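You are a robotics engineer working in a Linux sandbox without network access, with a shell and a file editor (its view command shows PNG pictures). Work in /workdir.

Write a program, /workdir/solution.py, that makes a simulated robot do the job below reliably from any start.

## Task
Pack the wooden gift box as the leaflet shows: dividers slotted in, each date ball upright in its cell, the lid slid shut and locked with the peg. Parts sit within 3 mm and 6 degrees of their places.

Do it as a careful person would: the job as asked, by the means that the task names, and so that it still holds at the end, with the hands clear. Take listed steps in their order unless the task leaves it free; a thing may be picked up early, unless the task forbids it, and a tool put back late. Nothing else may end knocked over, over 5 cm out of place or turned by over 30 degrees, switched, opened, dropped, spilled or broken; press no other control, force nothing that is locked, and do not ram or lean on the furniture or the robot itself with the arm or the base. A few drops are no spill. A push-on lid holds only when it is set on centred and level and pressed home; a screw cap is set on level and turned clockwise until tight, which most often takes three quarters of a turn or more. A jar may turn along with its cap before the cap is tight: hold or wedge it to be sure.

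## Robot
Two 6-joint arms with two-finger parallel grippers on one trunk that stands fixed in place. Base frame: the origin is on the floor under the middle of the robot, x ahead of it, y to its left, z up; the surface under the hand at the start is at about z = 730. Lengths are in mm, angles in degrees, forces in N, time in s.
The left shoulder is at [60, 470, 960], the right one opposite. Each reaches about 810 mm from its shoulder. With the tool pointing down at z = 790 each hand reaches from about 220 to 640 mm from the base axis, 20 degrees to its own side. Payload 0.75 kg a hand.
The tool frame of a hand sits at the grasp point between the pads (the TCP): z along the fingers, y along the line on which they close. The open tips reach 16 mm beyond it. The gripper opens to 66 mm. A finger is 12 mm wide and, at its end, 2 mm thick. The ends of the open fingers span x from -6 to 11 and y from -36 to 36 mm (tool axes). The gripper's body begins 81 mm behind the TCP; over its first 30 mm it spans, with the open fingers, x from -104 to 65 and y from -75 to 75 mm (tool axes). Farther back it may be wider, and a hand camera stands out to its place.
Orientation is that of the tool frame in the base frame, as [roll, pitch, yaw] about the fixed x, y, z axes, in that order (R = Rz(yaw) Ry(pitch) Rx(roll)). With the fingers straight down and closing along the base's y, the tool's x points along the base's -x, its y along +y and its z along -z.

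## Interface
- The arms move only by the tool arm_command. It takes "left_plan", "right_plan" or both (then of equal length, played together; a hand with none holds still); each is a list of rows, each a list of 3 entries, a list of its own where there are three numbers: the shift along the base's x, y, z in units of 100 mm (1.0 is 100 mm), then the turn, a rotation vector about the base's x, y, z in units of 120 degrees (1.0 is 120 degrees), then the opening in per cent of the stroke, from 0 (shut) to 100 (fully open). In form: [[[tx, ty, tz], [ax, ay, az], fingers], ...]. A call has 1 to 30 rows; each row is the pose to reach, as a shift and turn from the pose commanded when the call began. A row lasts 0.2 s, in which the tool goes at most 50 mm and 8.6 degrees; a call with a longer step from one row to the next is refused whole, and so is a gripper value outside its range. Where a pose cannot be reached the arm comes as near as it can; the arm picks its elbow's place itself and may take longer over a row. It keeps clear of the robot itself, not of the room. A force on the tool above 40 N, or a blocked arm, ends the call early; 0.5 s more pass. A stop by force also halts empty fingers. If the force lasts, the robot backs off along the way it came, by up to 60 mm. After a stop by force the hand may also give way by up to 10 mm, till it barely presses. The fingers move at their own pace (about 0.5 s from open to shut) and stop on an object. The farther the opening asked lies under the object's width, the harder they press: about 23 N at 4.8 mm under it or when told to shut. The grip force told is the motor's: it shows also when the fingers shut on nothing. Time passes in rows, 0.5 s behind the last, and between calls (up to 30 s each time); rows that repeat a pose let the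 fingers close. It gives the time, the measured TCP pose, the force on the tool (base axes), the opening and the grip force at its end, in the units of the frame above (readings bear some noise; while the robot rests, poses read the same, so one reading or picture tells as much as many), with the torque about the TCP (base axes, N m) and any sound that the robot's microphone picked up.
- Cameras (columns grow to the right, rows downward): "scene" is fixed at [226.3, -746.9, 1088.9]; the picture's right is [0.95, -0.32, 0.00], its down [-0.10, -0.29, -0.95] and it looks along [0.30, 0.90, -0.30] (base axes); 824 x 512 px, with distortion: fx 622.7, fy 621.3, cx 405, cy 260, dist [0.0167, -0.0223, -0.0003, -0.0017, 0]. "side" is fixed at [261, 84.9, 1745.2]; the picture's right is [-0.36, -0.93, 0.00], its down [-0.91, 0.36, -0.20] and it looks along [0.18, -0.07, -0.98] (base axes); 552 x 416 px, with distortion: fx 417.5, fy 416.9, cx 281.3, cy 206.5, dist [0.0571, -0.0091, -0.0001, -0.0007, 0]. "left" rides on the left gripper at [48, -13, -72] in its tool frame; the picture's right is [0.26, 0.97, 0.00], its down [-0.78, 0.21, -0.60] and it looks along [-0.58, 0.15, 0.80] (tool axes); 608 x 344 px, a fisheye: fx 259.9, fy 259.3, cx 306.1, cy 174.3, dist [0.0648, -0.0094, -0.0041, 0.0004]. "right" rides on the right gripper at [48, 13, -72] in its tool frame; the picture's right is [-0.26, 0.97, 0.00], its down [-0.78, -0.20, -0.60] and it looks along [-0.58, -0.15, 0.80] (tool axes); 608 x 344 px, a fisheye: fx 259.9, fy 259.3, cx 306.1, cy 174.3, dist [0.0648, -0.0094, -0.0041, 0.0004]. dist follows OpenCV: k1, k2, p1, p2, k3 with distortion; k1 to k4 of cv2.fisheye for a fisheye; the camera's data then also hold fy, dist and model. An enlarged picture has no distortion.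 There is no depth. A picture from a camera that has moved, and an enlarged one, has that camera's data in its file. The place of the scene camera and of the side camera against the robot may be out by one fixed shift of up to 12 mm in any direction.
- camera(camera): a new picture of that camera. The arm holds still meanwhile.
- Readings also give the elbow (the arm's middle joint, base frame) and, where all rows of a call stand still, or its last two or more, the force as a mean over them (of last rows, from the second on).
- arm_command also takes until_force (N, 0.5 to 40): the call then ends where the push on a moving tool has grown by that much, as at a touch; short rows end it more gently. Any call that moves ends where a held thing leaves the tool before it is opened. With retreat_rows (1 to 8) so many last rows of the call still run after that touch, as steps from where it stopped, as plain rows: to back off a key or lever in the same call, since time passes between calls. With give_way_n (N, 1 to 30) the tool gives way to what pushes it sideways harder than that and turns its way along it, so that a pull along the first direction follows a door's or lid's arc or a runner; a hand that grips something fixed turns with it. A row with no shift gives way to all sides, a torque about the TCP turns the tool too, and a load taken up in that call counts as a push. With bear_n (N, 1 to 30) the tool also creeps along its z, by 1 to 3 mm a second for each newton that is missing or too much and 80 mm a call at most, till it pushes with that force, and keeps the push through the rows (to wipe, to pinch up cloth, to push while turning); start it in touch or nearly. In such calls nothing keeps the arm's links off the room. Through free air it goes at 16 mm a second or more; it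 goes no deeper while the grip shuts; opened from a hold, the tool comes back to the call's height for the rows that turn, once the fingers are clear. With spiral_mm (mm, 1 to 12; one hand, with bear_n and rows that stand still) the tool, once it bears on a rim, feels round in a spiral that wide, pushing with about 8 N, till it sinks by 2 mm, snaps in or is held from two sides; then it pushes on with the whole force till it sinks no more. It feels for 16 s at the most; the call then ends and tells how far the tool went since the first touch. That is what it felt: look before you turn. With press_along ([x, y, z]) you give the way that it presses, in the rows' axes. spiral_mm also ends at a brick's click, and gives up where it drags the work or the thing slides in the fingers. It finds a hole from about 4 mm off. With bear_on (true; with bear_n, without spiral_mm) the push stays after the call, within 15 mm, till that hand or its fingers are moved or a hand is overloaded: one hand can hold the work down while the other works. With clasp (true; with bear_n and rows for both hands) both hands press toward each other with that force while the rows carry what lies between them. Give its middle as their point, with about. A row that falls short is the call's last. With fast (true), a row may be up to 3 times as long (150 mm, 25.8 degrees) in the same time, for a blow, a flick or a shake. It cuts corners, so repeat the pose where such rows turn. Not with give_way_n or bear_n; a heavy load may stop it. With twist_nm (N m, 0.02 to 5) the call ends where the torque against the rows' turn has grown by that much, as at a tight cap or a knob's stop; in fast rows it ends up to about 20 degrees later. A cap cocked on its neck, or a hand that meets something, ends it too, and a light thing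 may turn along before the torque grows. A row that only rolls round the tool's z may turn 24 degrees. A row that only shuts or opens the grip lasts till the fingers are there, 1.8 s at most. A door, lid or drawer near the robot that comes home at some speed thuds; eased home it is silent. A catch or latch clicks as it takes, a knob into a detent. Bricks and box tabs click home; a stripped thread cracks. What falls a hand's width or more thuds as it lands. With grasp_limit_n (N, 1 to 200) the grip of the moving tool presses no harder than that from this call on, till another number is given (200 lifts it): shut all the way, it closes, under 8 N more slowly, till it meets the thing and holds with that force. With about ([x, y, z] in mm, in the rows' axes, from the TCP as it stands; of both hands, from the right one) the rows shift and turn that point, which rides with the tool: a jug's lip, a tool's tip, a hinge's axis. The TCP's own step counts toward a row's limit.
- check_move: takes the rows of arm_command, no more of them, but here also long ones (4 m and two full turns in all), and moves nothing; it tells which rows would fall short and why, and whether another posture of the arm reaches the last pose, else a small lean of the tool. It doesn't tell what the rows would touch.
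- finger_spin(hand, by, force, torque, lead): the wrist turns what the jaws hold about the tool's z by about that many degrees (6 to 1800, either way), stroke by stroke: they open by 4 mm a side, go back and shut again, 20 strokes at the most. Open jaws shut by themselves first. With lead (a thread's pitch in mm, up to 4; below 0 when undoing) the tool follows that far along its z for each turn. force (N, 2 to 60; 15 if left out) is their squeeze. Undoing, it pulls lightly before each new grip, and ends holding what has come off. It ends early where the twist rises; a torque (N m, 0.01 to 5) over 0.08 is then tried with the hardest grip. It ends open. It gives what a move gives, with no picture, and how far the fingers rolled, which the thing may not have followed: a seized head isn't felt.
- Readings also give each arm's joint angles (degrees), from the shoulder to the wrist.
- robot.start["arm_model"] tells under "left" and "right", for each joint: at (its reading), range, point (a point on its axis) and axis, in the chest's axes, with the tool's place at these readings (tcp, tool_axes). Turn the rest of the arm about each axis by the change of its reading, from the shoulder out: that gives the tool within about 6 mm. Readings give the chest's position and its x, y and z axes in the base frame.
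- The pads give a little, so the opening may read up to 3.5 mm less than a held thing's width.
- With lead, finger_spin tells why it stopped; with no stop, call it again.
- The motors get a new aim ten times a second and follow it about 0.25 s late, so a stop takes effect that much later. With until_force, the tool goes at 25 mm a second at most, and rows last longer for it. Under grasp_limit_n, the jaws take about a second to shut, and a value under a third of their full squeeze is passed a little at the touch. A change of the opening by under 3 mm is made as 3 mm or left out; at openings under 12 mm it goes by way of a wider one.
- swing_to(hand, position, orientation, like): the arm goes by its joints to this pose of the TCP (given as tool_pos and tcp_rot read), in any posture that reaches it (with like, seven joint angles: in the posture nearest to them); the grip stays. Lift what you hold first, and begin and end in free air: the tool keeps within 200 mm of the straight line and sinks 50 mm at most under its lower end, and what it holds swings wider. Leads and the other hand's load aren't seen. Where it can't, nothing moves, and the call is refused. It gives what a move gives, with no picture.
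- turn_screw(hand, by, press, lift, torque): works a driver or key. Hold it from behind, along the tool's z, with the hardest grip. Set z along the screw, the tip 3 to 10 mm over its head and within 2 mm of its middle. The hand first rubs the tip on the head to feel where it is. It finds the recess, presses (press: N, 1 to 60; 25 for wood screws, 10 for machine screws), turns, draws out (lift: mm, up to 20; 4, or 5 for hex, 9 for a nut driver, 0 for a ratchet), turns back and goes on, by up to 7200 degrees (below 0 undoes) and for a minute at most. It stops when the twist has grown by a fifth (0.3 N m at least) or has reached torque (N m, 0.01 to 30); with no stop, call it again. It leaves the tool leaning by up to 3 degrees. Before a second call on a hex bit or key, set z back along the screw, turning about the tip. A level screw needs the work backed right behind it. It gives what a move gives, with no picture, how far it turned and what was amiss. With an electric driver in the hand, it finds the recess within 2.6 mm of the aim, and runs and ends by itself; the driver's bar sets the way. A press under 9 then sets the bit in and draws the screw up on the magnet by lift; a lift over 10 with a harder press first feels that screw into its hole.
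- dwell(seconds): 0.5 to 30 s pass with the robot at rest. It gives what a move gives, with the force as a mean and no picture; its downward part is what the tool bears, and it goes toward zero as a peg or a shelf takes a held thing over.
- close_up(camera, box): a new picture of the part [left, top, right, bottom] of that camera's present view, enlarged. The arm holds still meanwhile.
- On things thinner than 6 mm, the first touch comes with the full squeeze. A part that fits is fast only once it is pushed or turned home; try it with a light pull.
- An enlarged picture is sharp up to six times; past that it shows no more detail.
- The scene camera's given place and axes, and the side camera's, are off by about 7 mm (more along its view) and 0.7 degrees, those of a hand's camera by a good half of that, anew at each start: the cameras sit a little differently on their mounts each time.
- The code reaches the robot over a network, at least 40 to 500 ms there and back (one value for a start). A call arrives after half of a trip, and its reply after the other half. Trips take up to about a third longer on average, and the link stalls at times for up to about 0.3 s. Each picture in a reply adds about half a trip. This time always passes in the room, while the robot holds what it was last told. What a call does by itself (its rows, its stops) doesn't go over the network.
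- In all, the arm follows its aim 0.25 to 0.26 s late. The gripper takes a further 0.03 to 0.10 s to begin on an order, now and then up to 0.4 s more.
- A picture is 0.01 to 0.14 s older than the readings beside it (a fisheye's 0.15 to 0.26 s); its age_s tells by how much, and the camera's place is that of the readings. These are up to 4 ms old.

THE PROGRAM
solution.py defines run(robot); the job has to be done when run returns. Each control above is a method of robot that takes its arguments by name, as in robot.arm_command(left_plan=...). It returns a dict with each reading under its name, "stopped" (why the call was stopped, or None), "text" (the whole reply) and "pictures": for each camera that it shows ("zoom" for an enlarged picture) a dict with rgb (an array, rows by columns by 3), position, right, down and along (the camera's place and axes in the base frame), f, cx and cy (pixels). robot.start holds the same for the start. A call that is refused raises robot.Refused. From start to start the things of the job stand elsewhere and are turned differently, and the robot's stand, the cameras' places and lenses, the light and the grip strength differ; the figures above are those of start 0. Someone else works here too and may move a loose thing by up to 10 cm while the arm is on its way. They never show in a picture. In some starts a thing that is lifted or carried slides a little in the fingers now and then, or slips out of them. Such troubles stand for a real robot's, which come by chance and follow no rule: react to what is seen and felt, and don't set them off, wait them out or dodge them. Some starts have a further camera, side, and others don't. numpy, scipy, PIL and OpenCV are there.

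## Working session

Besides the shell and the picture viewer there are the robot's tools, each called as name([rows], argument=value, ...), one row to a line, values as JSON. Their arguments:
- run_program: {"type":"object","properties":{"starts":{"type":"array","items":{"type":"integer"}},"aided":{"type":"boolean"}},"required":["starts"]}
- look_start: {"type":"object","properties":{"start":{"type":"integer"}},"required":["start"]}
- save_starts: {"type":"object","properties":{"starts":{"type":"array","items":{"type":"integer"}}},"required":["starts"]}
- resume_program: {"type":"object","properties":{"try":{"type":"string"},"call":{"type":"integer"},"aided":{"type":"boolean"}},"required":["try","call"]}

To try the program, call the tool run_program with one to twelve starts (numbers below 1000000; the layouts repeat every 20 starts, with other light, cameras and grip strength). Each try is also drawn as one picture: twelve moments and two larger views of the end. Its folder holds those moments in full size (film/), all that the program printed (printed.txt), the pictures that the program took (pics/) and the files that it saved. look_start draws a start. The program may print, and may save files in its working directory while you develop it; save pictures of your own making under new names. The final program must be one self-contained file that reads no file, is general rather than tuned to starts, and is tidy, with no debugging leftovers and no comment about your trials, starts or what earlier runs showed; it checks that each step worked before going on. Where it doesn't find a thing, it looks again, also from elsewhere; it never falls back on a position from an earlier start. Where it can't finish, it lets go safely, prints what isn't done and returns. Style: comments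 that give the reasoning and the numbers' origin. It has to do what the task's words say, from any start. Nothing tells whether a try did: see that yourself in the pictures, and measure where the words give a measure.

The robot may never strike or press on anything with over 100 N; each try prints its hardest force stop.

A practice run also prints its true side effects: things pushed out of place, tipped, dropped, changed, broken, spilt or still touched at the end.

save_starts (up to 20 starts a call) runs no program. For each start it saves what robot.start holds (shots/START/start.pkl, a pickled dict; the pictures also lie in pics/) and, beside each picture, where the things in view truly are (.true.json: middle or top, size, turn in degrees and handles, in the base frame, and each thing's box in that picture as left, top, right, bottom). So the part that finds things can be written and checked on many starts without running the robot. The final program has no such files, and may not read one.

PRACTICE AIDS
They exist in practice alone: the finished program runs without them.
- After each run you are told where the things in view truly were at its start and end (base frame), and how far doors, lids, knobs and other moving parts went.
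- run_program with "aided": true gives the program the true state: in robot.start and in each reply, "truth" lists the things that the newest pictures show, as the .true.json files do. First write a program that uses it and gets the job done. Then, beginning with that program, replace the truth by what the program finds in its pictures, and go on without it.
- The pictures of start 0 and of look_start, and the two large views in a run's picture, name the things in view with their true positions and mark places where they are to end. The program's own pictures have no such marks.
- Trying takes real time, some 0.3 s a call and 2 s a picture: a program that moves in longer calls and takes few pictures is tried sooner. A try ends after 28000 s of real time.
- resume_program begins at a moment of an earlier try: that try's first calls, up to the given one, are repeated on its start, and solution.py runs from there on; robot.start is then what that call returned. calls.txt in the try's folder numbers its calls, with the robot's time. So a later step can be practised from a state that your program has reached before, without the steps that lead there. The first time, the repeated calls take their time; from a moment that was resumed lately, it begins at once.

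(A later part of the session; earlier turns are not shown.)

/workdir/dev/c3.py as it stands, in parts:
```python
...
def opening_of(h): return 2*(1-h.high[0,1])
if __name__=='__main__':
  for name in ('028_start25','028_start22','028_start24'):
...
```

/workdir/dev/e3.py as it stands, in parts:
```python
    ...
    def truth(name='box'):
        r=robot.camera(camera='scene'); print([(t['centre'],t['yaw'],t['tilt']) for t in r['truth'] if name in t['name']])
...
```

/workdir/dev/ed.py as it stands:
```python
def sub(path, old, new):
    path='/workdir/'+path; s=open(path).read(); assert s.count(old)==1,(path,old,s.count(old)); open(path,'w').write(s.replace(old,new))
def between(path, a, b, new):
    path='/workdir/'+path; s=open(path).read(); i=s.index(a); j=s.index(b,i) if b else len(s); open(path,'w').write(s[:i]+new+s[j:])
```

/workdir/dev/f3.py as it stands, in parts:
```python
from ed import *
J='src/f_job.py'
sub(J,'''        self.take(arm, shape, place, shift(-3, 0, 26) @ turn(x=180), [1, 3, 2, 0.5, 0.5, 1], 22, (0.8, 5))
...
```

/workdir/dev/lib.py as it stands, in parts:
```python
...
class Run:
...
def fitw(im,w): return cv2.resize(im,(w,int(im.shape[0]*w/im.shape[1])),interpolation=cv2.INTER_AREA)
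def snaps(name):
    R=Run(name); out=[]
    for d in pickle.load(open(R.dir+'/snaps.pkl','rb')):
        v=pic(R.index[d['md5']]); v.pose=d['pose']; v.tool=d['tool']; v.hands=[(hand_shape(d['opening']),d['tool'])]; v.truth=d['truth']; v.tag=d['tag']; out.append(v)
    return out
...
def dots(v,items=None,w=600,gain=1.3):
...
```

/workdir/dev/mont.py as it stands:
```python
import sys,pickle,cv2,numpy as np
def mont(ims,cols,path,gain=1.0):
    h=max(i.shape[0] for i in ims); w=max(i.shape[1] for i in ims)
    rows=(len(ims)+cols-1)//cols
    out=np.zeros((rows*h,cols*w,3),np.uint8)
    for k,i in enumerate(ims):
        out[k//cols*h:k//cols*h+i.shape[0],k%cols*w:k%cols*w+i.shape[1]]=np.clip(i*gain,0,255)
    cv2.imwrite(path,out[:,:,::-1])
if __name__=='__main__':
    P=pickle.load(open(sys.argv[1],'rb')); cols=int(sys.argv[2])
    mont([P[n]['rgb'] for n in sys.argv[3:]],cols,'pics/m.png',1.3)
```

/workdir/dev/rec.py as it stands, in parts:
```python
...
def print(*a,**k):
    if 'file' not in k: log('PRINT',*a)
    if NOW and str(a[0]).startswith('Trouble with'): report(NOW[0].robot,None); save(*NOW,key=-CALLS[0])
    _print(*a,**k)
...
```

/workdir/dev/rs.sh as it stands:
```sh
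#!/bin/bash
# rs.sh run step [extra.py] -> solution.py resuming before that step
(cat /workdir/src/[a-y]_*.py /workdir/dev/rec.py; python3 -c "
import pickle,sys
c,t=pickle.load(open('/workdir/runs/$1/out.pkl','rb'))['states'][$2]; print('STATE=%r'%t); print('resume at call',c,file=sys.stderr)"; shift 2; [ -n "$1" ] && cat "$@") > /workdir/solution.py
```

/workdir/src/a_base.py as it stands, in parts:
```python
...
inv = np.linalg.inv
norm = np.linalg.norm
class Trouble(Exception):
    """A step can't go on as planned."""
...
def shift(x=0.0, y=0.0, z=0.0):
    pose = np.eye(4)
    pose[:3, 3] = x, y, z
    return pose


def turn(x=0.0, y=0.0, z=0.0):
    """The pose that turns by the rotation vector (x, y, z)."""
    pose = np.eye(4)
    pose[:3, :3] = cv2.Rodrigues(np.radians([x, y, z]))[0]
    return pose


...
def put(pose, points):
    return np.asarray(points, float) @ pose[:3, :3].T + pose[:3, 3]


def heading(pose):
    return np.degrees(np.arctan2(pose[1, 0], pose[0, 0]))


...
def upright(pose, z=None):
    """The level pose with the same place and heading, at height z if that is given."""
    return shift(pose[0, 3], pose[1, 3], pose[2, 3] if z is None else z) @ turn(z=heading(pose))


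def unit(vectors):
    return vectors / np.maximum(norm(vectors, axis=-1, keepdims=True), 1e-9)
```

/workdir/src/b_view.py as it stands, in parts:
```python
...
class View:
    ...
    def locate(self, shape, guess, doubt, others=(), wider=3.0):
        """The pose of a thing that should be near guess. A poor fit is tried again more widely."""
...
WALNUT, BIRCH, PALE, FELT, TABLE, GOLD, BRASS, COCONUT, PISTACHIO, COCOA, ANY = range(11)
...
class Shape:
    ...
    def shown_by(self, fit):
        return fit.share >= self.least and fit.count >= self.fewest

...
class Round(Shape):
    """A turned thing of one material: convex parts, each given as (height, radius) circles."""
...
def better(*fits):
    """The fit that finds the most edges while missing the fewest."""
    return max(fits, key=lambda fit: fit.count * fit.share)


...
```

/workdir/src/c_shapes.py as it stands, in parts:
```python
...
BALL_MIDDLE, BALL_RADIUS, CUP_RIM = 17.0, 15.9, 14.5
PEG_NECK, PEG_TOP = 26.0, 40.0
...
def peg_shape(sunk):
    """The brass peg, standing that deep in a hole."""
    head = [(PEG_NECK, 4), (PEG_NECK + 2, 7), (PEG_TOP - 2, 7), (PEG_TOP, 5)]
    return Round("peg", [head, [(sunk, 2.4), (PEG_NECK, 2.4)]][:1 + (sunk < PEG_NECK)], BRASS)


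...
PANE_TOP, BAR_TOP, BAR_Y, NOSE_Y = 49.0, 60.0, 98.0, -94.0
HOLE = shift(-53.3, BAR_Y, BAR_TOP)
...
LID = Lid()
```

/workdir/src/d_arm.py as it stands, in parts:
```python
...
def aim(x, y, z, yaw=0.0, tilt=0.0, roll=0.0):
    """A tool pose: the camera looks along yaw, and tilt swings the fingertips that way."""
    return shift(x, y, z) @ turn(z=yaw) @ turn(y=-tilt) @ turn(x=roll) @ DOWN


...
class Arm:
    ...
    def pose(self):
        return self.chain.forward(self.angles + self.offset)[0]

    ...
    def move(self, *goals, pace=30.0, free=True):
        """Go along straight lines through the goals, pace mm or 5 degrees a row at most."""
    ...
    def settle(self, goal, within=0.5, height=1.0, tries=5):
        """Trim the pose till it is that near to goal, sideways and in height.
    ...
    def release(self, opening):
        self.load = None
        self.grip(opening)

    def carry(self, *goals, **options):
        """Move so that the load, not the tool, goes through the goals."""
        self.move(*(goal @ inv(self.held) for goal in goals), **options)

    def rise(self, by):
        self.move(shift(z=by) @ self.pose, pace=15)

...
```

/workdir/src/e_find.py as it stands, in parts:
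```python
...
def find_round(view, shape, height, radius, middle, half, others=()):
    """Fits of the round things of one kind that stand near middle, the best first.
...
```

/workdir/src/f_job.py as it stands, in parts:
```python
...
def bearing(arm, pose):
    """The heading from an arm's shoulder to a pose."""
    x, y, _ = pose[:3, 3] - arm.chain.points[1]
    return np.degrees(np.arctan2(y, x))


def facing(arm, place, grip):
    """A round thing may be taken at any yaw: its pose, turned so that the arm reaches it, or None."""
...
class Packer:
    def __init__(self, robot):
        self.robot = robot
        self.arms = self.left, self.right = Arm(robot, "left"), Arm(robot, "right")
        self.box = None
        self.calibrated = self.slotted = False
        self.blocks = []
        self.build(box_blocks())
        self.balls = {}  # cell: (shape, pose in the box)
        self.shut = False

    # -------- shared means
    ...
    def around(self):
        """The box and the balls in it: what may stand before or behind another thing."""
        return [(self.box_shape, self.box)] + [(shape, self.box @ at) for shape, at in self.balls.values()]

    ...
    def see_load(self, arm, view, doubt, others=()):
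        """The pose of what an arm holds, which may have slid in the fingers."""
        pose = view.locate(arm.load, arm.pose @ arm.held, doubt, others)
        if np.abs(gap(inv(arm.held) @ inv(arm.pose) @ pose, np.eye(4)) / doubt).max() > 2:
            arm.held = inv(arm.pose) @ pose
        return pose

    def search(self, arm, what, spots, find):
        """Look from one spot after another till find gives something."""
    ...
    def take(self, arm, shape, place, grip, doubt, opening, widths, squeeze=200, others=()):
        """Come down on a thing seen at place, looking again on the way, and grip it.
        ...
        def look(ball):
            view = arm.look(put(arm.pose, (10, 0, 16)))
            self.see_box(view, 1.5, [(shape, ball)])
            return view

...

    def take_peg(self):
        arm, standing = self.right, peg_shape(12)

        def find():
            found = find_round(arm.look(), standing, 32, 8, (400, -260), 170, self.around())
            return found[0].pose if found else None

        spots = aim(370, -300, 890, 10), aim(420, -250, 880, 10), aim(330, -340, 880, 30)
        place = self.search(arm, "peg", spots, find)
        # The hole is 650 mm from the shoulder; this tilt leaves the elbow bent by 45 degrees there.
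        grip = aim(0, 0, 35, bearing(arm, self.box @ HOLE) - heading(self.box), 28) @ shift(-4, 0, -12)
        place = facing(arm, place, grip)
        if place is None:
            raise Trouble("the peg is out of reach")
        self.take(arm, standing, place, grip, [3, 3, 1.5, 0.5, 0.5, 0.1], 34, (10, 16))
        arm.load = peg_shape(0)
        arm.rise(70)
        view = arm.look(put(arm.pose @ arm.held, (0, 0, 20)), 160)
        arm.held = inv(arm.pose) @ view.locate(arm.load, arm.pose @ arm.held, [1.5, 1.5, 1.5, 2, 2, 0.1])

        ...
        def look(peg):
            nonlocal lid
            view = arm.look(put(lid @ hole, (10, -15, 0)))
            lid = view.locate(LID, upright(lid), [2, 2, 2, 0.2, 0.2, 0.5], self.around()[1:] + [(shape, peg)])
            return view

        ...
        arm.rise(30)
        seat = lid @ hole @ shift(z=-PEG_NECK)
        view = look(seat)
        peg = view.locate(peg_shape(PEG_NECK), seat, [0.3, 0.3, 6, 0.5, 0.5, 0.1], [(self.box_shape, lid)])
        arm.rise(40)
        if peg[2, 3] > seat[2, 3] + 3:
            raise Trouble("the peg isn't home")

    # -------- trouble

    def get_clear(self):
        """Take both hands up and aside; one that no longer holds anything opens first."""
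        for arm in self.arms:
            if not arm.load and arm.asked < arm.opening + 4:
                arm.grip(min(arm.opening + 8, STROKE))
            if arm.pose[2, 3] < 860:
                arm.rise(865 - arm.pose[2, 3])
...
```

```bash
cd /workdir && cat > /tmp/e.py <<'EOF'
import sys; sys.path.insert(0,'/workdir/dev')
from ed import *
between('src/f_job.py','    def take_peg(self):','    # -------- trouble','''    def peg_grip(self):
        """The hole is 650 mm from the shoulder; this tilt leaves the elbow bent by 45 degrees there."""
        yaw = bearing(self.right, self.box @ HOLE) - heading(self.box)
        return aim(0, 0, PEG_TOP - 5, yaw, 28) @ shift(-4, 0, -12)

    def grip_peg(self, sunk, place, others=()):
        doubt = [3, 3, 1.5, 0.5, 0.5, 0.1]
        self.take(self.right, peg_shape(sunk), place, self.peg_grip(), doubt, 34, (10, 16), others=others)
        self.right.load = peg_shape(0)

    def take_peg(self):
        arm, sunk = self.right, 12  # so deep it stands in the tray

        def find():
            found = find_round(arm.look(), peg_shape(sunk), 32, 8, (400, -260), 170, self.around())
            return facing(arm, found[0].pose, self.peg_grip()) if found else None

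        spots = aim(370, -300, 890, 10), aim(420, -250, 880, 10), aim(330, -340, 880, 30)
        self.grip_peg(sunk, self.search(arm, "peg", spots, find))
        arm.rise(70)
        view = arm.look(put(arm.pose @ arm.held, (0, 0, 20)), 160)
        arm.held = inv(arm.pose) @ view.locate(arm.load, arm.pose @ arm.held, [1.5, 1.5, 1.5, 2, 2, 0.1])

    def look_at_hole(self, peg):
        """A close look, with the peg at that pose; the lid's line brings the box's pose up to date."""
        view = self.right.look(put(self.box @ HOLE, (10, -15, 0)))
        others = self.around()[1:] + [(peg_shape(0), peg)]
        self.box = view.locate(LID, upright(self.box), [2, 2, 2, 0.2, 0.2, 0.5], others)
        return view

    def enter_peg(self):
        """Steer the peg's tip 8 mm into the lid's hole, which has 0.6 mm of play a side."""
        arm = self.right
        if not arm.load:
            self.take_peg()

        def measure():
            """The peg's tip in the hole's frame."""
            view = self.look_at_hole(arm.pose @ arm.held)
            peg = self.see_load(arm, view, [0.7, 0.7, 0.5, 1, 1, 0.1], self.around()[:1])
            return put(inv(self.box @ hole), peg[:3, 3])

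        arm.carry(upright(self.box) @ HOLE @ shift(z=40))
        arm.settle(upright(self.box) @ HOLE @ shift(z=30) @ inv(arm.held), 2, 3)
        arm.carry(upright(self.box) @ HOLE @ shift(z=18), pace=8)
        view = self.look_at_hole(arm.pose @ arm.held)
        bore = Round("peg's hole", [[(-0.9, 3), (-0.8, 3)]], COCOA, WALNUT)
        hole = view.locate(bore, self.box @ HOLE, [1.5, 1.5, 0.1, 0.1, 0.1, 0.1], [(arm.load, arm.pose @ arm.held)])
        hole = inv(self.box) @ hole
        for _ in range(6):
            arm.carry(self.box @ hole @ shift(z=7), pace=6)
            for _ in range(6):
                tip = measure()
                if norm(tip[:2]) < 0.6 and 2.5 < tip[2] < 9:
                    break
                arm.settle(shift(*(self.box[:3, :3] @ ((0, 0, 6) - tip))) @ arm.pose, 0.2, 3, 1)
            arm.move(shift(z=-8 - tip[2]) @ arm.pose, pace=3, free=False)
            if measure()[2] < -4:
                return
        raise Trouble("the peg doesn't enter the lid's hole")

    def see_peg(self):
        """The pose of the peg that has been let go in the lid's hole."""
        arm = self.right
        arm.move(upright(self.box) @ HOLE @ shift(z=22) @ self.peg_grip(), pace=15)
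        view = self.look_at_hole(self.box @ HOLE @ shift(z=-PEG_NECK))
        head = peg_shape(PEG_NECK)
        fit = better(*(view.fit(head, self.box @ HOLE @ shift(z=proud - PEG_NECK), [0.5, 0.5, 4, 1, 1, 0.1],
                                self.around()[:1]) for proud in (0, 10)))
        if not head.shown_by(fit):
            raise Trouble("the peg isn't seen in the lid's hole")
        return fit.pose

    def lock(self):
        """Let the peg drop through the lid into the box. It jams if the lid is out by a mm."""
        arm = self.right
        if arm.load or not self.pegged:
            self.enter_peg()
        # So the peg first draws the lid home; the joints' friction swallows 2 mm of that.
        for aside in (0, 0, 3, -3):
            if arm.load:
                arm.move(shift(*(self.box[:3, :3] @ (aside, -4, -1))) @ arm.pose, free=False)
                arm.release(24)
                self.pegged = True
            peg = self.see_peg()
            if (inv(self.box) @ peg)[2, 3] < BAR_TOP - PEG_NECK + 3:
                arm.rise(50)
                return
            self.grip_peg(PEG_NECK, shift(*peg[:3, 3]) @ turn(z=heading(self.box)), self.around()[:1])
        raise Trouble("the peg doesn't go home")

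''')
sub('src/f_job.py','self.calibrated = self.slotted = False','self.calibrated = self.slotted = self.shut = self.pegged = False')
sub('src/f_job.py','''        self.balls = {}  # cell: (shape, pose in the box)
        self.shut = False
''','''        self.balls = {}  # cell: (shape, pose in the box)
''')
EOF
python3 /tmp/e.py; dev/rs.sh 034_start48 -639 <(echo "PATCH=dict(pegged=True)") || python3 -c "
import pickle; print(pickle.load(open('/workdir/runs/034_start48/out.pkl','rb'))['states'].keys())"
```

```text
resume at call 639
```

resume_program(try="034_start48", call=639, aided=true)

```text
start 48: the program ran to its end; ended at 947 s after 29 calls; force stops 0; side effects: none; picture: runs/036_start48/film.png
truly, at the start (base frame, mm): wooden gift box middle [532.0, 29.0, 757.0], turned -95.0 degrees; long divider middle [410.0, 295.0, 752.0], turned -96.0 degrees; short divider middle [346.0, 301.0, 752.0], turned -96.0 degrees; long divider middle [442.0, 291.0, 752.0], turned -96.0 degrees; short divider middle [378.0, 298.0, 752.0], turned -96.0 degrees; coconut date ball middle [418.0, -158.0, 756.0], turned -86.0 degrees; coconut date ball middle [424.0, -228.0, 756.0], turned -86.0 degrees; coconut date ball middle [429.0, -297.0, 756.0], turned -86.0 degrees; pistachio date ball middle [493.0, -152.0, 756.0], turned -86.0 degrees; pistachio date ball middle [499.0, -222.0, 756.0], turned -86.0 degrees; pistachio date ball middle [504.0, -292.0, 756.0], turned -86.0 degrees; cocoa date ball middle [568.0, -146.0, 756.0], turned -86.0 degrees; cocoa date ball middle [573.0, -216.0, 756.0], turned -86.0 degrees; cocoa date ball middle [579.0, -286.0, 756.0], turned -86.0 degrees; sliding window lid middle [560.0, 280.0, 757.0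], turned -96.0 degrees; brass peg middle [366.0, -317.0, 760.0], turned -86.0 degrees
truly, at the end (base frame, mm): wooden gift box middle [376.0, 31.0, 757.0], turned -90.0 degrees; long divider middle [350.0, 28.0, 748.0], turned -90.0 degrees; short divider middle [377.0, -1.0, 748.0], turned 1.0 degrees; long divider middle [403.0, 28.0, 748.0], turned -90.0 degrees; short divider middle [376.0, 58.0, 748.0], turned 0.0 degrees; coconut date ball middle [324.0, -32.0, 752.0], turned -87.0 degrees; coconut date ball middle [378.0, 29.0, 752.0], turned -119.0 degrees; coconut date ball middle [428.0, 89.0, 752.0], turned -81.0 degrees; pistachio date ball middle [430.0, 29.0, 752.0], turned -132.0 degrees; pistachio date ball middle [378.0, -31.0, 752.0], turned -25.0 degrees; pistachio date ball middle [322.0, 87.0, 752.0], turned -86.0 degrees; cocoa date ball middle [376.0, 87.0, 752.0], turned -78.0 degrees; cocoa date ball middle [322.0, 28.0, 752.0], turned -110.0 degrees; cocoa date ball middle [430.0, -28.0, 752.0], turned -143.0 degrees; sliding window lid middle [376.0, 34.0, 783.0], turned -89.0 degrees; brass peg middle [322.0, 126.0, 784.0], turned -85.0 degrees
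```

```bash
cd /workdir && cat runs/036_start48/printed.txt; cut -c1-170 runs/036_start48/log.txt
```

```text
641 grip left 66.0 -> 65.9 0.1
642 grip right 31.8 -> 31.8 0.0
645   move l move<search [400. 138. 910.] by 211.9 miss [-0.8  1.4 -2.5] F [-2.9  2.2 -2. ]
646 #0 find<search box 0.77 1391 [ 1.2  0.5 -0.3  0.  -0.1 -0. ] @ [376.5  27.9 729.5]
647 grip left 66.0 -> 65.9 0.1
648 grip right 39.8 -> 39.8 0.1
650 STEP 19 the peg t=922
651   move r move<see_peg [321.6 123.6 858.9] by 402.0 miss [-0.5  0.4  1.8] F [-3.7 -7.9 -1.7]
652 #1 look_at_hole<see_peg lid 0.89 300 [-1.7  1.2  0.5 -0.1  0.1 -0.4] @ [374.7  29.  730. ]
652 #2 see_peg<lock peg 0.30 21 [-0.2  0.1  2.9 -0.3 -0.6  0. ] @ [321.1 127.2 766.7]
652 #3 see_peg<lock peg 0.53 37 [-0.   0.4  0.7 -0.7  0.1  0. ] @ [321.4 127.5 774.5]
653   move r move<take [320.5 125.5 867. ] by 6.5 miss [ 1.6 -0.4 -0.9] F [ 6.1 11.8 -0.7]
654 #4 take<grip_peg peg 0.59 41 [ 0.9  2.2 -1.4 -0.  -0.  -0. ] @ [322.2 129.7 773.1]
654 #5 take<grip_peg peg 0.66 46 [ 1.8  3.1 -2.8 -0.3 -0.6  0. ] @ [323.2 130.5 771.8]
655   move r move<take [321.4 127.8 820.6] by 45.6 miss [-1.2  0.7  2.8] F [-1.3 -1.8  0.8]
656   move r move<settle [321.4 127.8 820.6] by 3.1 miss [-0.5  0.8  2.2] F [-4.2 -8.6 -0.4]
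657   move r move<settle [321.4 127.8 820.6] by 2.4 miss [-1.  -0.4 -0.5] F [-4. -9.  0.]
658   move r settle<take [321.4 127.8 820.5] by 1.2 miss [-0.1  0.3  0.6] F [ -6.3 -12.7  -0.1]
659 #6 take<grip_peg peg 0.61 43 [ 0.  -0.7 -0.6  0.   0.   0. ] @ [322.3 129.  772.6]
659 #7 take<grip_peg peg 0.87 61 [ 0.8  0.6 -2.8 -0.1 -0.2 -0. ] @ [323.  130.3 770.3]
660 grip right 0 -> 12.8 26.2
661   move r move<lock [321.4 123.9 820.4] by 4.1 miss [-0.7  1.9 -3. ] F [ 8.3 18.8 -0.3]
662 grip right 24 -> 23.8 0.0
663   move r move<see_peg [320.5 125.  859.4] by 42.1 miss [-0.2 -0.  -3.6] F [ 5.6 12.8 -1.2]
664 #8 look_at_hole<see_peg lid 0.92 306 [-0.2  0.   0.7 -0.1 -0.   0.2] @ [374.5  29.  730.7]
664 #9 see_peg<lock peg 0.67 47 [ 0.3 -0.2 -2.   0.4  0.4 -0. ] @ [321.  126.6 762.6]
664 #10 see_peg<lock peg 0.21 15 [-0.3  0.3  3.1 -0.5 -0.5  0. ] @ [320.5 127.1 777.7]
665   move r move<rise [320.3 125.  905.8] by 50.0 miss [ 0.1  0.5 -1.8] F [ 2.2  5.5 -1. ]
668 TRUTHS [('wooden gift box', [376.0, 31.0, 757.0], -90.0, 0), ('long divider', [350.0, 28.0, 748.0], -90.0, 0), ('short divider', [377.0, -1.0, 748.0], 1.0, 0), ('long
668 RESULT box [376.0, 31.0] 0.0 coco+0+0 2.0,0.5,0 | coco+0+1 0.0,-0.5,0 | coco+1+1 -1.0,1.5,0 | coco+1-1 1.0,2.5,0 | coco-1+0 -1.0,-0.5,0 | coco-1-1 1.0,-1.5,0 | lid 0.
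```

```bash
cd /workdir && python3 - <<'EOF'
import sys; sys.path.insert(0,'dev')
from lib import *
S=snaps('027_start10')
for v in S: print(v.tag,v.width,v.height,v.pose[:3,3],[(t['name'][:5],t['centre'],t['yaw'],t['tilt']) for t in v.truth if t['tilt']])
print(S[0].truth[0])
mont([fitw(v.rgb,500) for v in S[:6]],3,'/workdir/pics/m.png')
EOF
grep -n "" runs/034_start50/log.txt | sed -n '519,560p' | cut -c1-170
```

```text
ball 608 608 [ 383.78 -265.05  923.32] [('cocon', [455.0, -267.0, 756.0], -78.0, 71)]
ball 608 608 [ 387.09 -194.52  923.21] [('cocon', [454.0, -205.0, 756.0], -104.0, 71), ('cocon', [462.0, -275.0, 757.0], -79.0, 71), ('cocoa', [299.0, -234.0, 747.0], -134.0, 71)]
survey 608 344 [ 394.52 -207.58  968.69] [('cocon', [454.0, -205.0, 756.0], -104.0, 71), ('cocon', [462.0, -275.0, 757.0], -79.0, 71), ('cocoa', [299.0, -234.0, 747.0], -134.0, 71)]
survey 608 344 [ 466.56 -208.57  968.44] [('cocon', [454.0, -205.0, 756.0], -104.0, 71), ('cocon', [462.0, -275.0, 757.0], -79.0, 71), ('cocoa', [299.0, -234.0, 747.0], -134.0, 71)]
peg 608 344 [ 316.03 -292.4   963.36] [('cocon', [455.0, -204.0, 757.0], -103.0, 71), ('cocon', [463.0, -275.0, 757.0], -79.0, 71), ('cocoa', [299.0, -234.0, 747.0], -134.0, 71)]
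{'name': 'wooden gift box', 'centre': [372.0, 33.0, 757.0], 'size': [205.0, 182.0, 55.0], 'yaw': -90.0, 'tilt': 0, 'foot_top_z': [730.0, 785.0]}
519:355 STOP arm_command stopped in row 9 (right hand): the held thing left the tool; the commanded pose is now the measured one
520:355 PRINT Trouble with a pistachio ball: the right arm was stopped: the pistachio ball has slipped out.
521:356 TRUTHS [('wooden gift box', [370.0, 33.0, 757.0], -89.0, 0), ('long divider', [397.0, 31.0, 748.0], -89.0, 0), ('short divider', [371.0, 1.0, 748.0], 1.0, 0), ('l
522:357 grip left 66.0 -> 65.9 0.1
523:358 grip right 8.0 -> 8.1 0.0
524:359   move r move<rise [433.4  15.9 865. ] by 40.8 miss [-0.7 -0.5 -5.3] F [ 3.4  5.4 -2.8]
525:362   move l move<search [400. 138. 910.] by 211.9 miss [0.8 0.5 0.5] F [-0.8  0.  -0.8]
526:363 #285 find<search box 0.86 2037 [-0.1 -0.2 -1.1  0.2  0.1  0.1] @ [374.7  30.7 729.3]
527:364 grip left 66.0 -> 65.9 0.0
528:365 grip right 16.1 -> 15.9 0.1
529:368   move r move<search [ 450. -215.  895.] by 46.3 miss [-0.8 -0.6  3.5] F [-1.2 -0.3 -0.7]
530:370   move r move<search [ 520. -215.  895.] by 70.9 miss [ 2.  -1.9 -2. ] F [-5.3 -3.8 -2.8]
531:371 #286 find_round<find pistachio_ball 0.66 68 [ 2.2  8.7  0.7 -0.   0.  -0. ] @ [546.2  -0.8 740.7]
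532:372   move r move<take [544.3  -2.5 813.1] by 229.9 miss [ 0.2  0.1 -1.7] F [-10.2 -10.5  -0.5]
533:373 #287 take<take_ball pistachio_ball 0.55 36 [ 9.   4.5 -7.1  0.   0.  -0. ] @ [549.5   8.7 733.6]
534:373 #288 take<take_ball pistachio_ball 0.56 37 [ 9.2  4.5 -7.3  0.   0.  -0. ] @ [549.6   8.8 733.4]
535:374   move r move<take [547.6   7.  761. ] by 51.3 miss [-2.1 -0.1 -1. ] F [-2.1 -2.3 -1.8]
536:375   move r settle<take [547.6   6.9 761. ] by 2.3 miss [-1.  -0.1  0. ] F [ 2.1  1.9 -1. ]
537:376   move r settle<take [547.6   6.9 761.4] by 1.0 miss [ 0.5 -0.   0.5] F [-9.8 -9.   0.6]
538:377 #289 take<take_ball pistachio_ball 0.42 34 [ 1.3  0.1 -1.6  0.  -0.   0. ] @ [550.3   9.7 732. ]
539:377 #290 take<take_ball pistachio_ball 0.43 35 [ 1.5  0.1 -1.7  0.  -0.  -0. ] @ [550.5   9.8 731.9]
540:378 grip right 0 -> 31.8 3.5
541:379   move r move<rise [548.8   7.5 820.4] by 58.0 miss [ 0.9  1.4 -2.1] F [13.4 13.3 -1.2]
542:380 #291 take_ball<add_ball pistachio_ball 0.39 21 [ 1.8 -0.4 -0.7 -0.  -0.   0. ] @ [552.8  12.2 787.2]
543:380 #292 take_ball<add_ball pistachio_ball 0.47 28 [ 9.4 -0.8 -3.5  0.   0.  -0. ] @ [558.6  17.1 784.4]
544:381   move r move<carry [423.2  31.  827.7] by 128.7 miss [-0.4  1.9 -1.3] F [ 7.5 14.4 -2.5]
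545:382   move r move<carry [423.2  31.1 805.7] by 20.8 miss [0.2 2.1 1.6] F [-0.7 -0.5 -1.9]
546:383 #293 add_ball<<module> box 0.80 1020 [-0.   0.8  0.1 -0.  -0.   0. ] @ [374.6  31.5 730.1]
547:383 #294 add_ball<<module> pistachio_ball 0.46 25 [ 0.4 -0.  -0.2  0.  -0.   0. ] @ [428.4  33.7 776. ]
548:383 #295 add_ball<<module> pistachio_ball 0.46 26 [ 6.3 -0.7 -2.3  0.   0.  -0. ] @ [434.3  33.2 773.9]
549:384   move r move<carry [422.7  32.2 778.8] by 28.5 miss [ 0.5 -1.1  2.6] F [ -7.1 -12.4   1.6]
550:385   move r move<settle [422.7  32.2 778.8] by 2.8 miss [-0.1 -0.7  1. ] F [-5.1 -9.9 -0.8]
551:386   move r settle<add_ball [422.7  32.2 779.5] by 0.8 miss [-0.1  1.2 -0.2] F [ 3.2  8.3 -3.3]
552:387   move r settle<add_ball [422.7  32.2 779.3] by 1.2 miss [-0.4 -0.8 -0.3] F [ -5.7 -10.8  -0.9]
553:388   move r settle<add_ball [422.7  32.2 779.3] by 0.9 miss [0.2 0.3 0.2] F [ 1.3  4.7 -1.7]
554:389   move r move<carry [422.7  32.2 769.3] by 10.1 miss [ 0.9 -0.4 -0.3] F [ 2.9  4.6 -1.5]
555:390 #296 look<set_ball_down box 0.87 534 [ 0.4  0.   0.5 -0.3 -0.  -0.2] @ [375.   31.5 730.5]
556:390 #297 set_ball_down<add_ball pistachio_ball 0.81 21 [ 0.1  0.   0.1  0.   0.  -0. ] @ [428.6  32.1 737.8]
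557:391 grip right 39 -> 38.9 0.1
558:392 #298 look<set_ball_down box 0.86 528 [-0.   0.   0.5 -0.3 -0.1  0. ] @ [375.   31.5 730.5]
559:392 #299 set_ball_down<add_ball pistachio_ball 0.39 15 [ 4.1 -2.2  0.1  0.   0.  -0. ] @ [432.1  30.  735.9]
560:393 grip right 0 -> 31.4 4.3
```

```bash
cd /workdir && python3 - <<'EOF'
import sys; sys.path.insert(0,'dev')
from lib import *
S=snaps('027_start10'); R=Run('034_start50')
ims=[fitw(S[1].rgb,500),dots(R[286],w=500),dots(R[288],w=500),dots(R[289],w=500),dots(R[291],w=500),dots(R[282],w=500)]
mont(ims,3,'/workdir/pics/m.png')
EOF
```

```text
(no output)
```

View /workdir/pics/m.png

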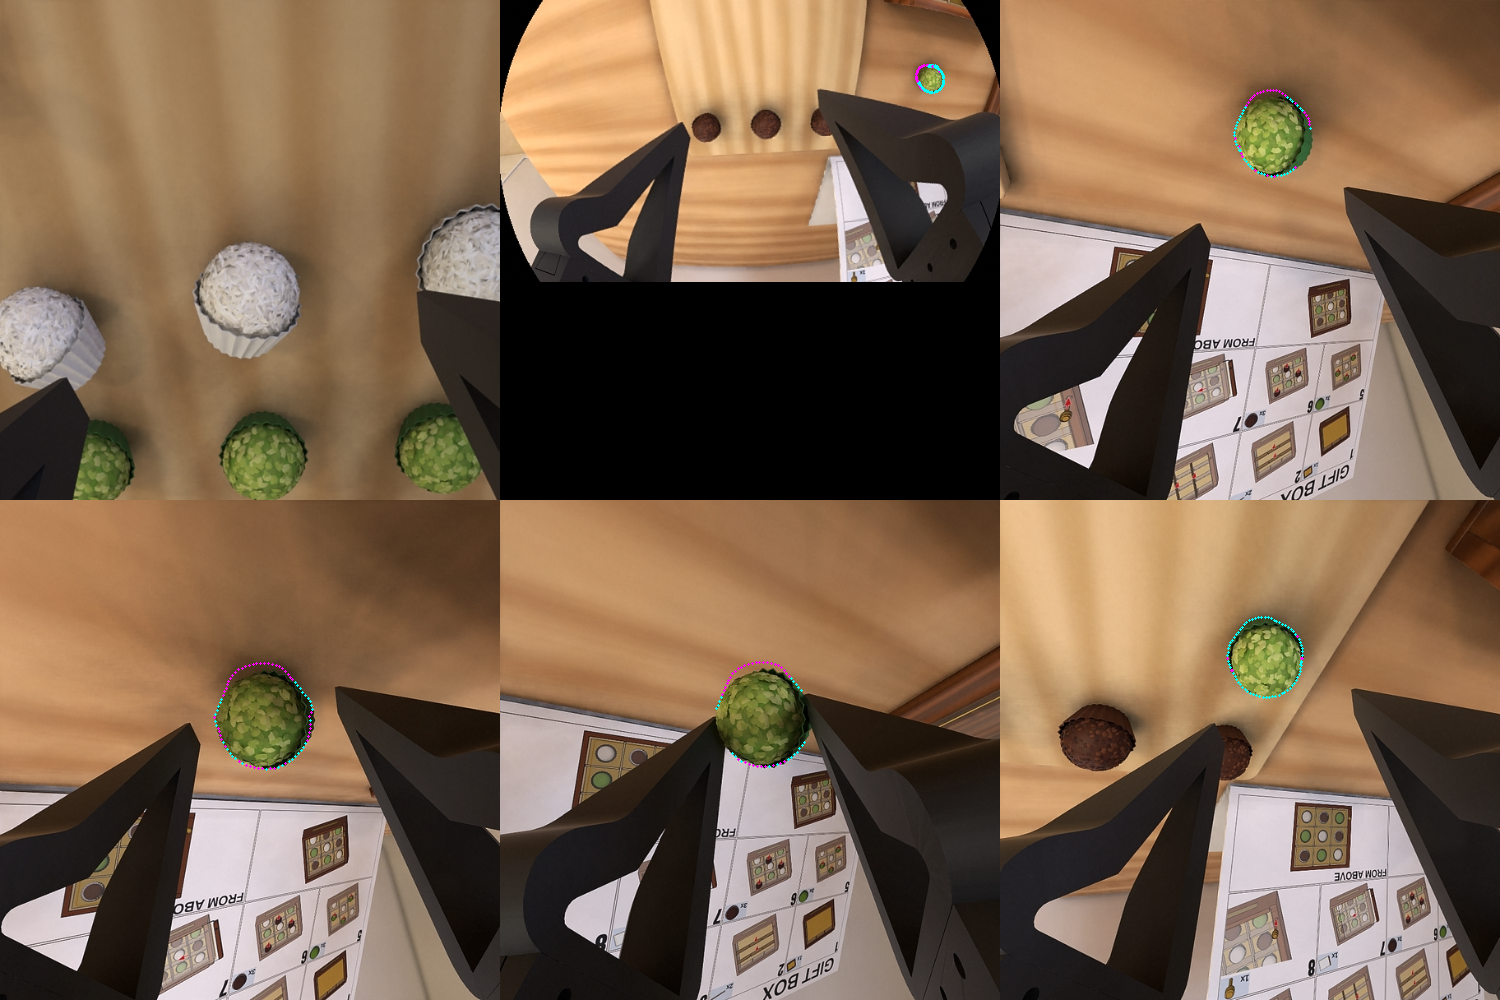

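```bash
cd /workdir && cat > dev/h1.py <<'EOF'
from lib import *
def both(view,shape,guess,others):
    stands = view.fit(shape, guess, [8, 8, 5, 0.1, 0.1, 0.1], others, enough=0.75)
    middle = shift(*put(stands.pose, (0, 0, BALL_MIDDLE)))
    F=[view.fit(shape, middle @ turn(z=way) @ turn(y=71) @ shift(z=-BALL_MIDDLE), [3, 3, 3, 0.1, 0.1, 0.1], others, enough=0) for way in range(0, 360, 20)]
    return stands,F
if __name__=='__main__':
  for name in sys.argv[1:]:
    R=Run(name); out=[]; last=-99
    for k,f in enumerate(R.fits):
        if f['by']=='take<take_ball' and R.fits[k-1]['by'].startswith('find_round'):
            v=R[k]; t=time.time(); s,F=both(v,v.shape,v.prior,[]); l=better(*F)
            ang=np.degrees(np.arccos(unit(v.pose[:3,3]-s.pose[:3,3])[2]))
            out.append('%s%d %.2f/%.2f'%(v.shape.name[3:5],ang,s.share,l.share))
    print(name[-7:],' '.join(out),'%.1fs'%(time.time()-t),flush=True)
EOF
cd dev; (python3 h1.py 034_start33 034_start36 034_start43 034_start44 034_start46 034_start47 > /tmp/a.txt &  python3 h1.py 034_start48 034_start49 034_start50 034_start51 034_start52 > /tmp/b.txt; wait); cat /tmp/a.txt /tmp/b.txt
```

```text
start33 on36 0.79/0.59 on23 0.77/0.63 on12 0.83/0.56 ta23 0.82/0.60 ta18 0.81/0.63 ta30 0.81/0.70 oa31 0.81/0.60 oa24 0.81/0.55 oa31 0.82/0.60 0.7s
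start36 on35 0.79/0.57 on22 0.74/0.58 on11 0.83/0.61 ta23 0.80/0.57 ta18 0.78/0.55 ta29 0.84/0.69 oa22 0.72/0.57 oa17 0.73/0.57 oa30 0.80/0.54 0.7s
start43 on37 0.00/0.00 on37 0.65/0.54 on20 0.78/0.61 on11 0.85/0.56 ta24 0.82/0.56 ta18 0.83/0.60 ta30 0.79/0.67 oa29 0.79/0.63 oa21 0.73/0.57 oa30 0.80/0.60 0.7s
start44 on35 0.70/0.57 on20 0.74/0.55 on11 0.78/0.56 ta23 0.83/0.56 ta16 0.77/0.57 ta27 0.76/0.54 oa26 0.79/0.56 oa16 0.72/0.52 oa29 0.77/0.57 0.7s
start46 on35 0.76/0.55 on22 0.70/0.58 on11 0.76/0.58 on12 0.73/0.60 ta25 0.82/0.52 ta16 0.71/0.53 ta28 0.78/0.62 oa25 0.75/0.52 oa20 0.67/0.51 oa29 0.76/0.56 0.7s
start47 on38 0.76/0.57 on25 0.80/0.59 on13 0.80/0.59 ta25 0.79/0.59 ta19 0.73/0.55 ta31 0.81/0.59 oa32 0.78/0.60 oa23 0.72/0.52 oa31 0.82/0.58 0.7s
start48 on37 0.81/0.58 on23 0.78/0.60 on12 0.76/0.60 ta24 0.85/0.57 ta18 0.73/0.57 ta30 0.80/0.59 oa30 0.00/0.00 oa29 0.85/0.56 oa18 0.72/0.52 oa30 0.81/0.60 0.7s
start49 on36 0.77/0.59 on23 0.77/0.58 on12 0.80/0.60 ta26 0.81/0.56 ta18 0.77/0.62 ta33 0.87/0.60 ta33 0.85/0.59 oa25 0.00/0.00 oa26 0.72/0.56 oa22 0.72/0.51 oa31 0.81/0.55 0.6s
start50 on36 0.79/0.58 on23 0.77/0.59 on12 0.81/0.65 ta24 0.79/0.53 ta18 0.70/0.56 ta31 0.91/0.60 ta38 0.56/0.81 oa31 0.80/0.59 oa26 0.78/0.60 oa31 0.84/0.55 0.6s
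start51 on35 0.78/0.56 on19 0.76/0.53 on13 0.78/0.56 ta24 0.83/0.59 ta18 0.77/0.60 ta32 0.83/0.61 oa30 0.81/0.62 oa22 0.76/0.56 oa21 0.76/0.57 oa30 0.81/0.64 0.7s
start52 on36 0.00/0.00 on36 0.68/0.56 on23 0.72/0.59 on12 0.79/0.51 ta27 0.80/0.56 ta18 0.75/0.57 ta31 0.85/0.66 oa24 0.75/0.55 oa22 0.66/0.55 oa30 0.82/0.58 0.6s
```

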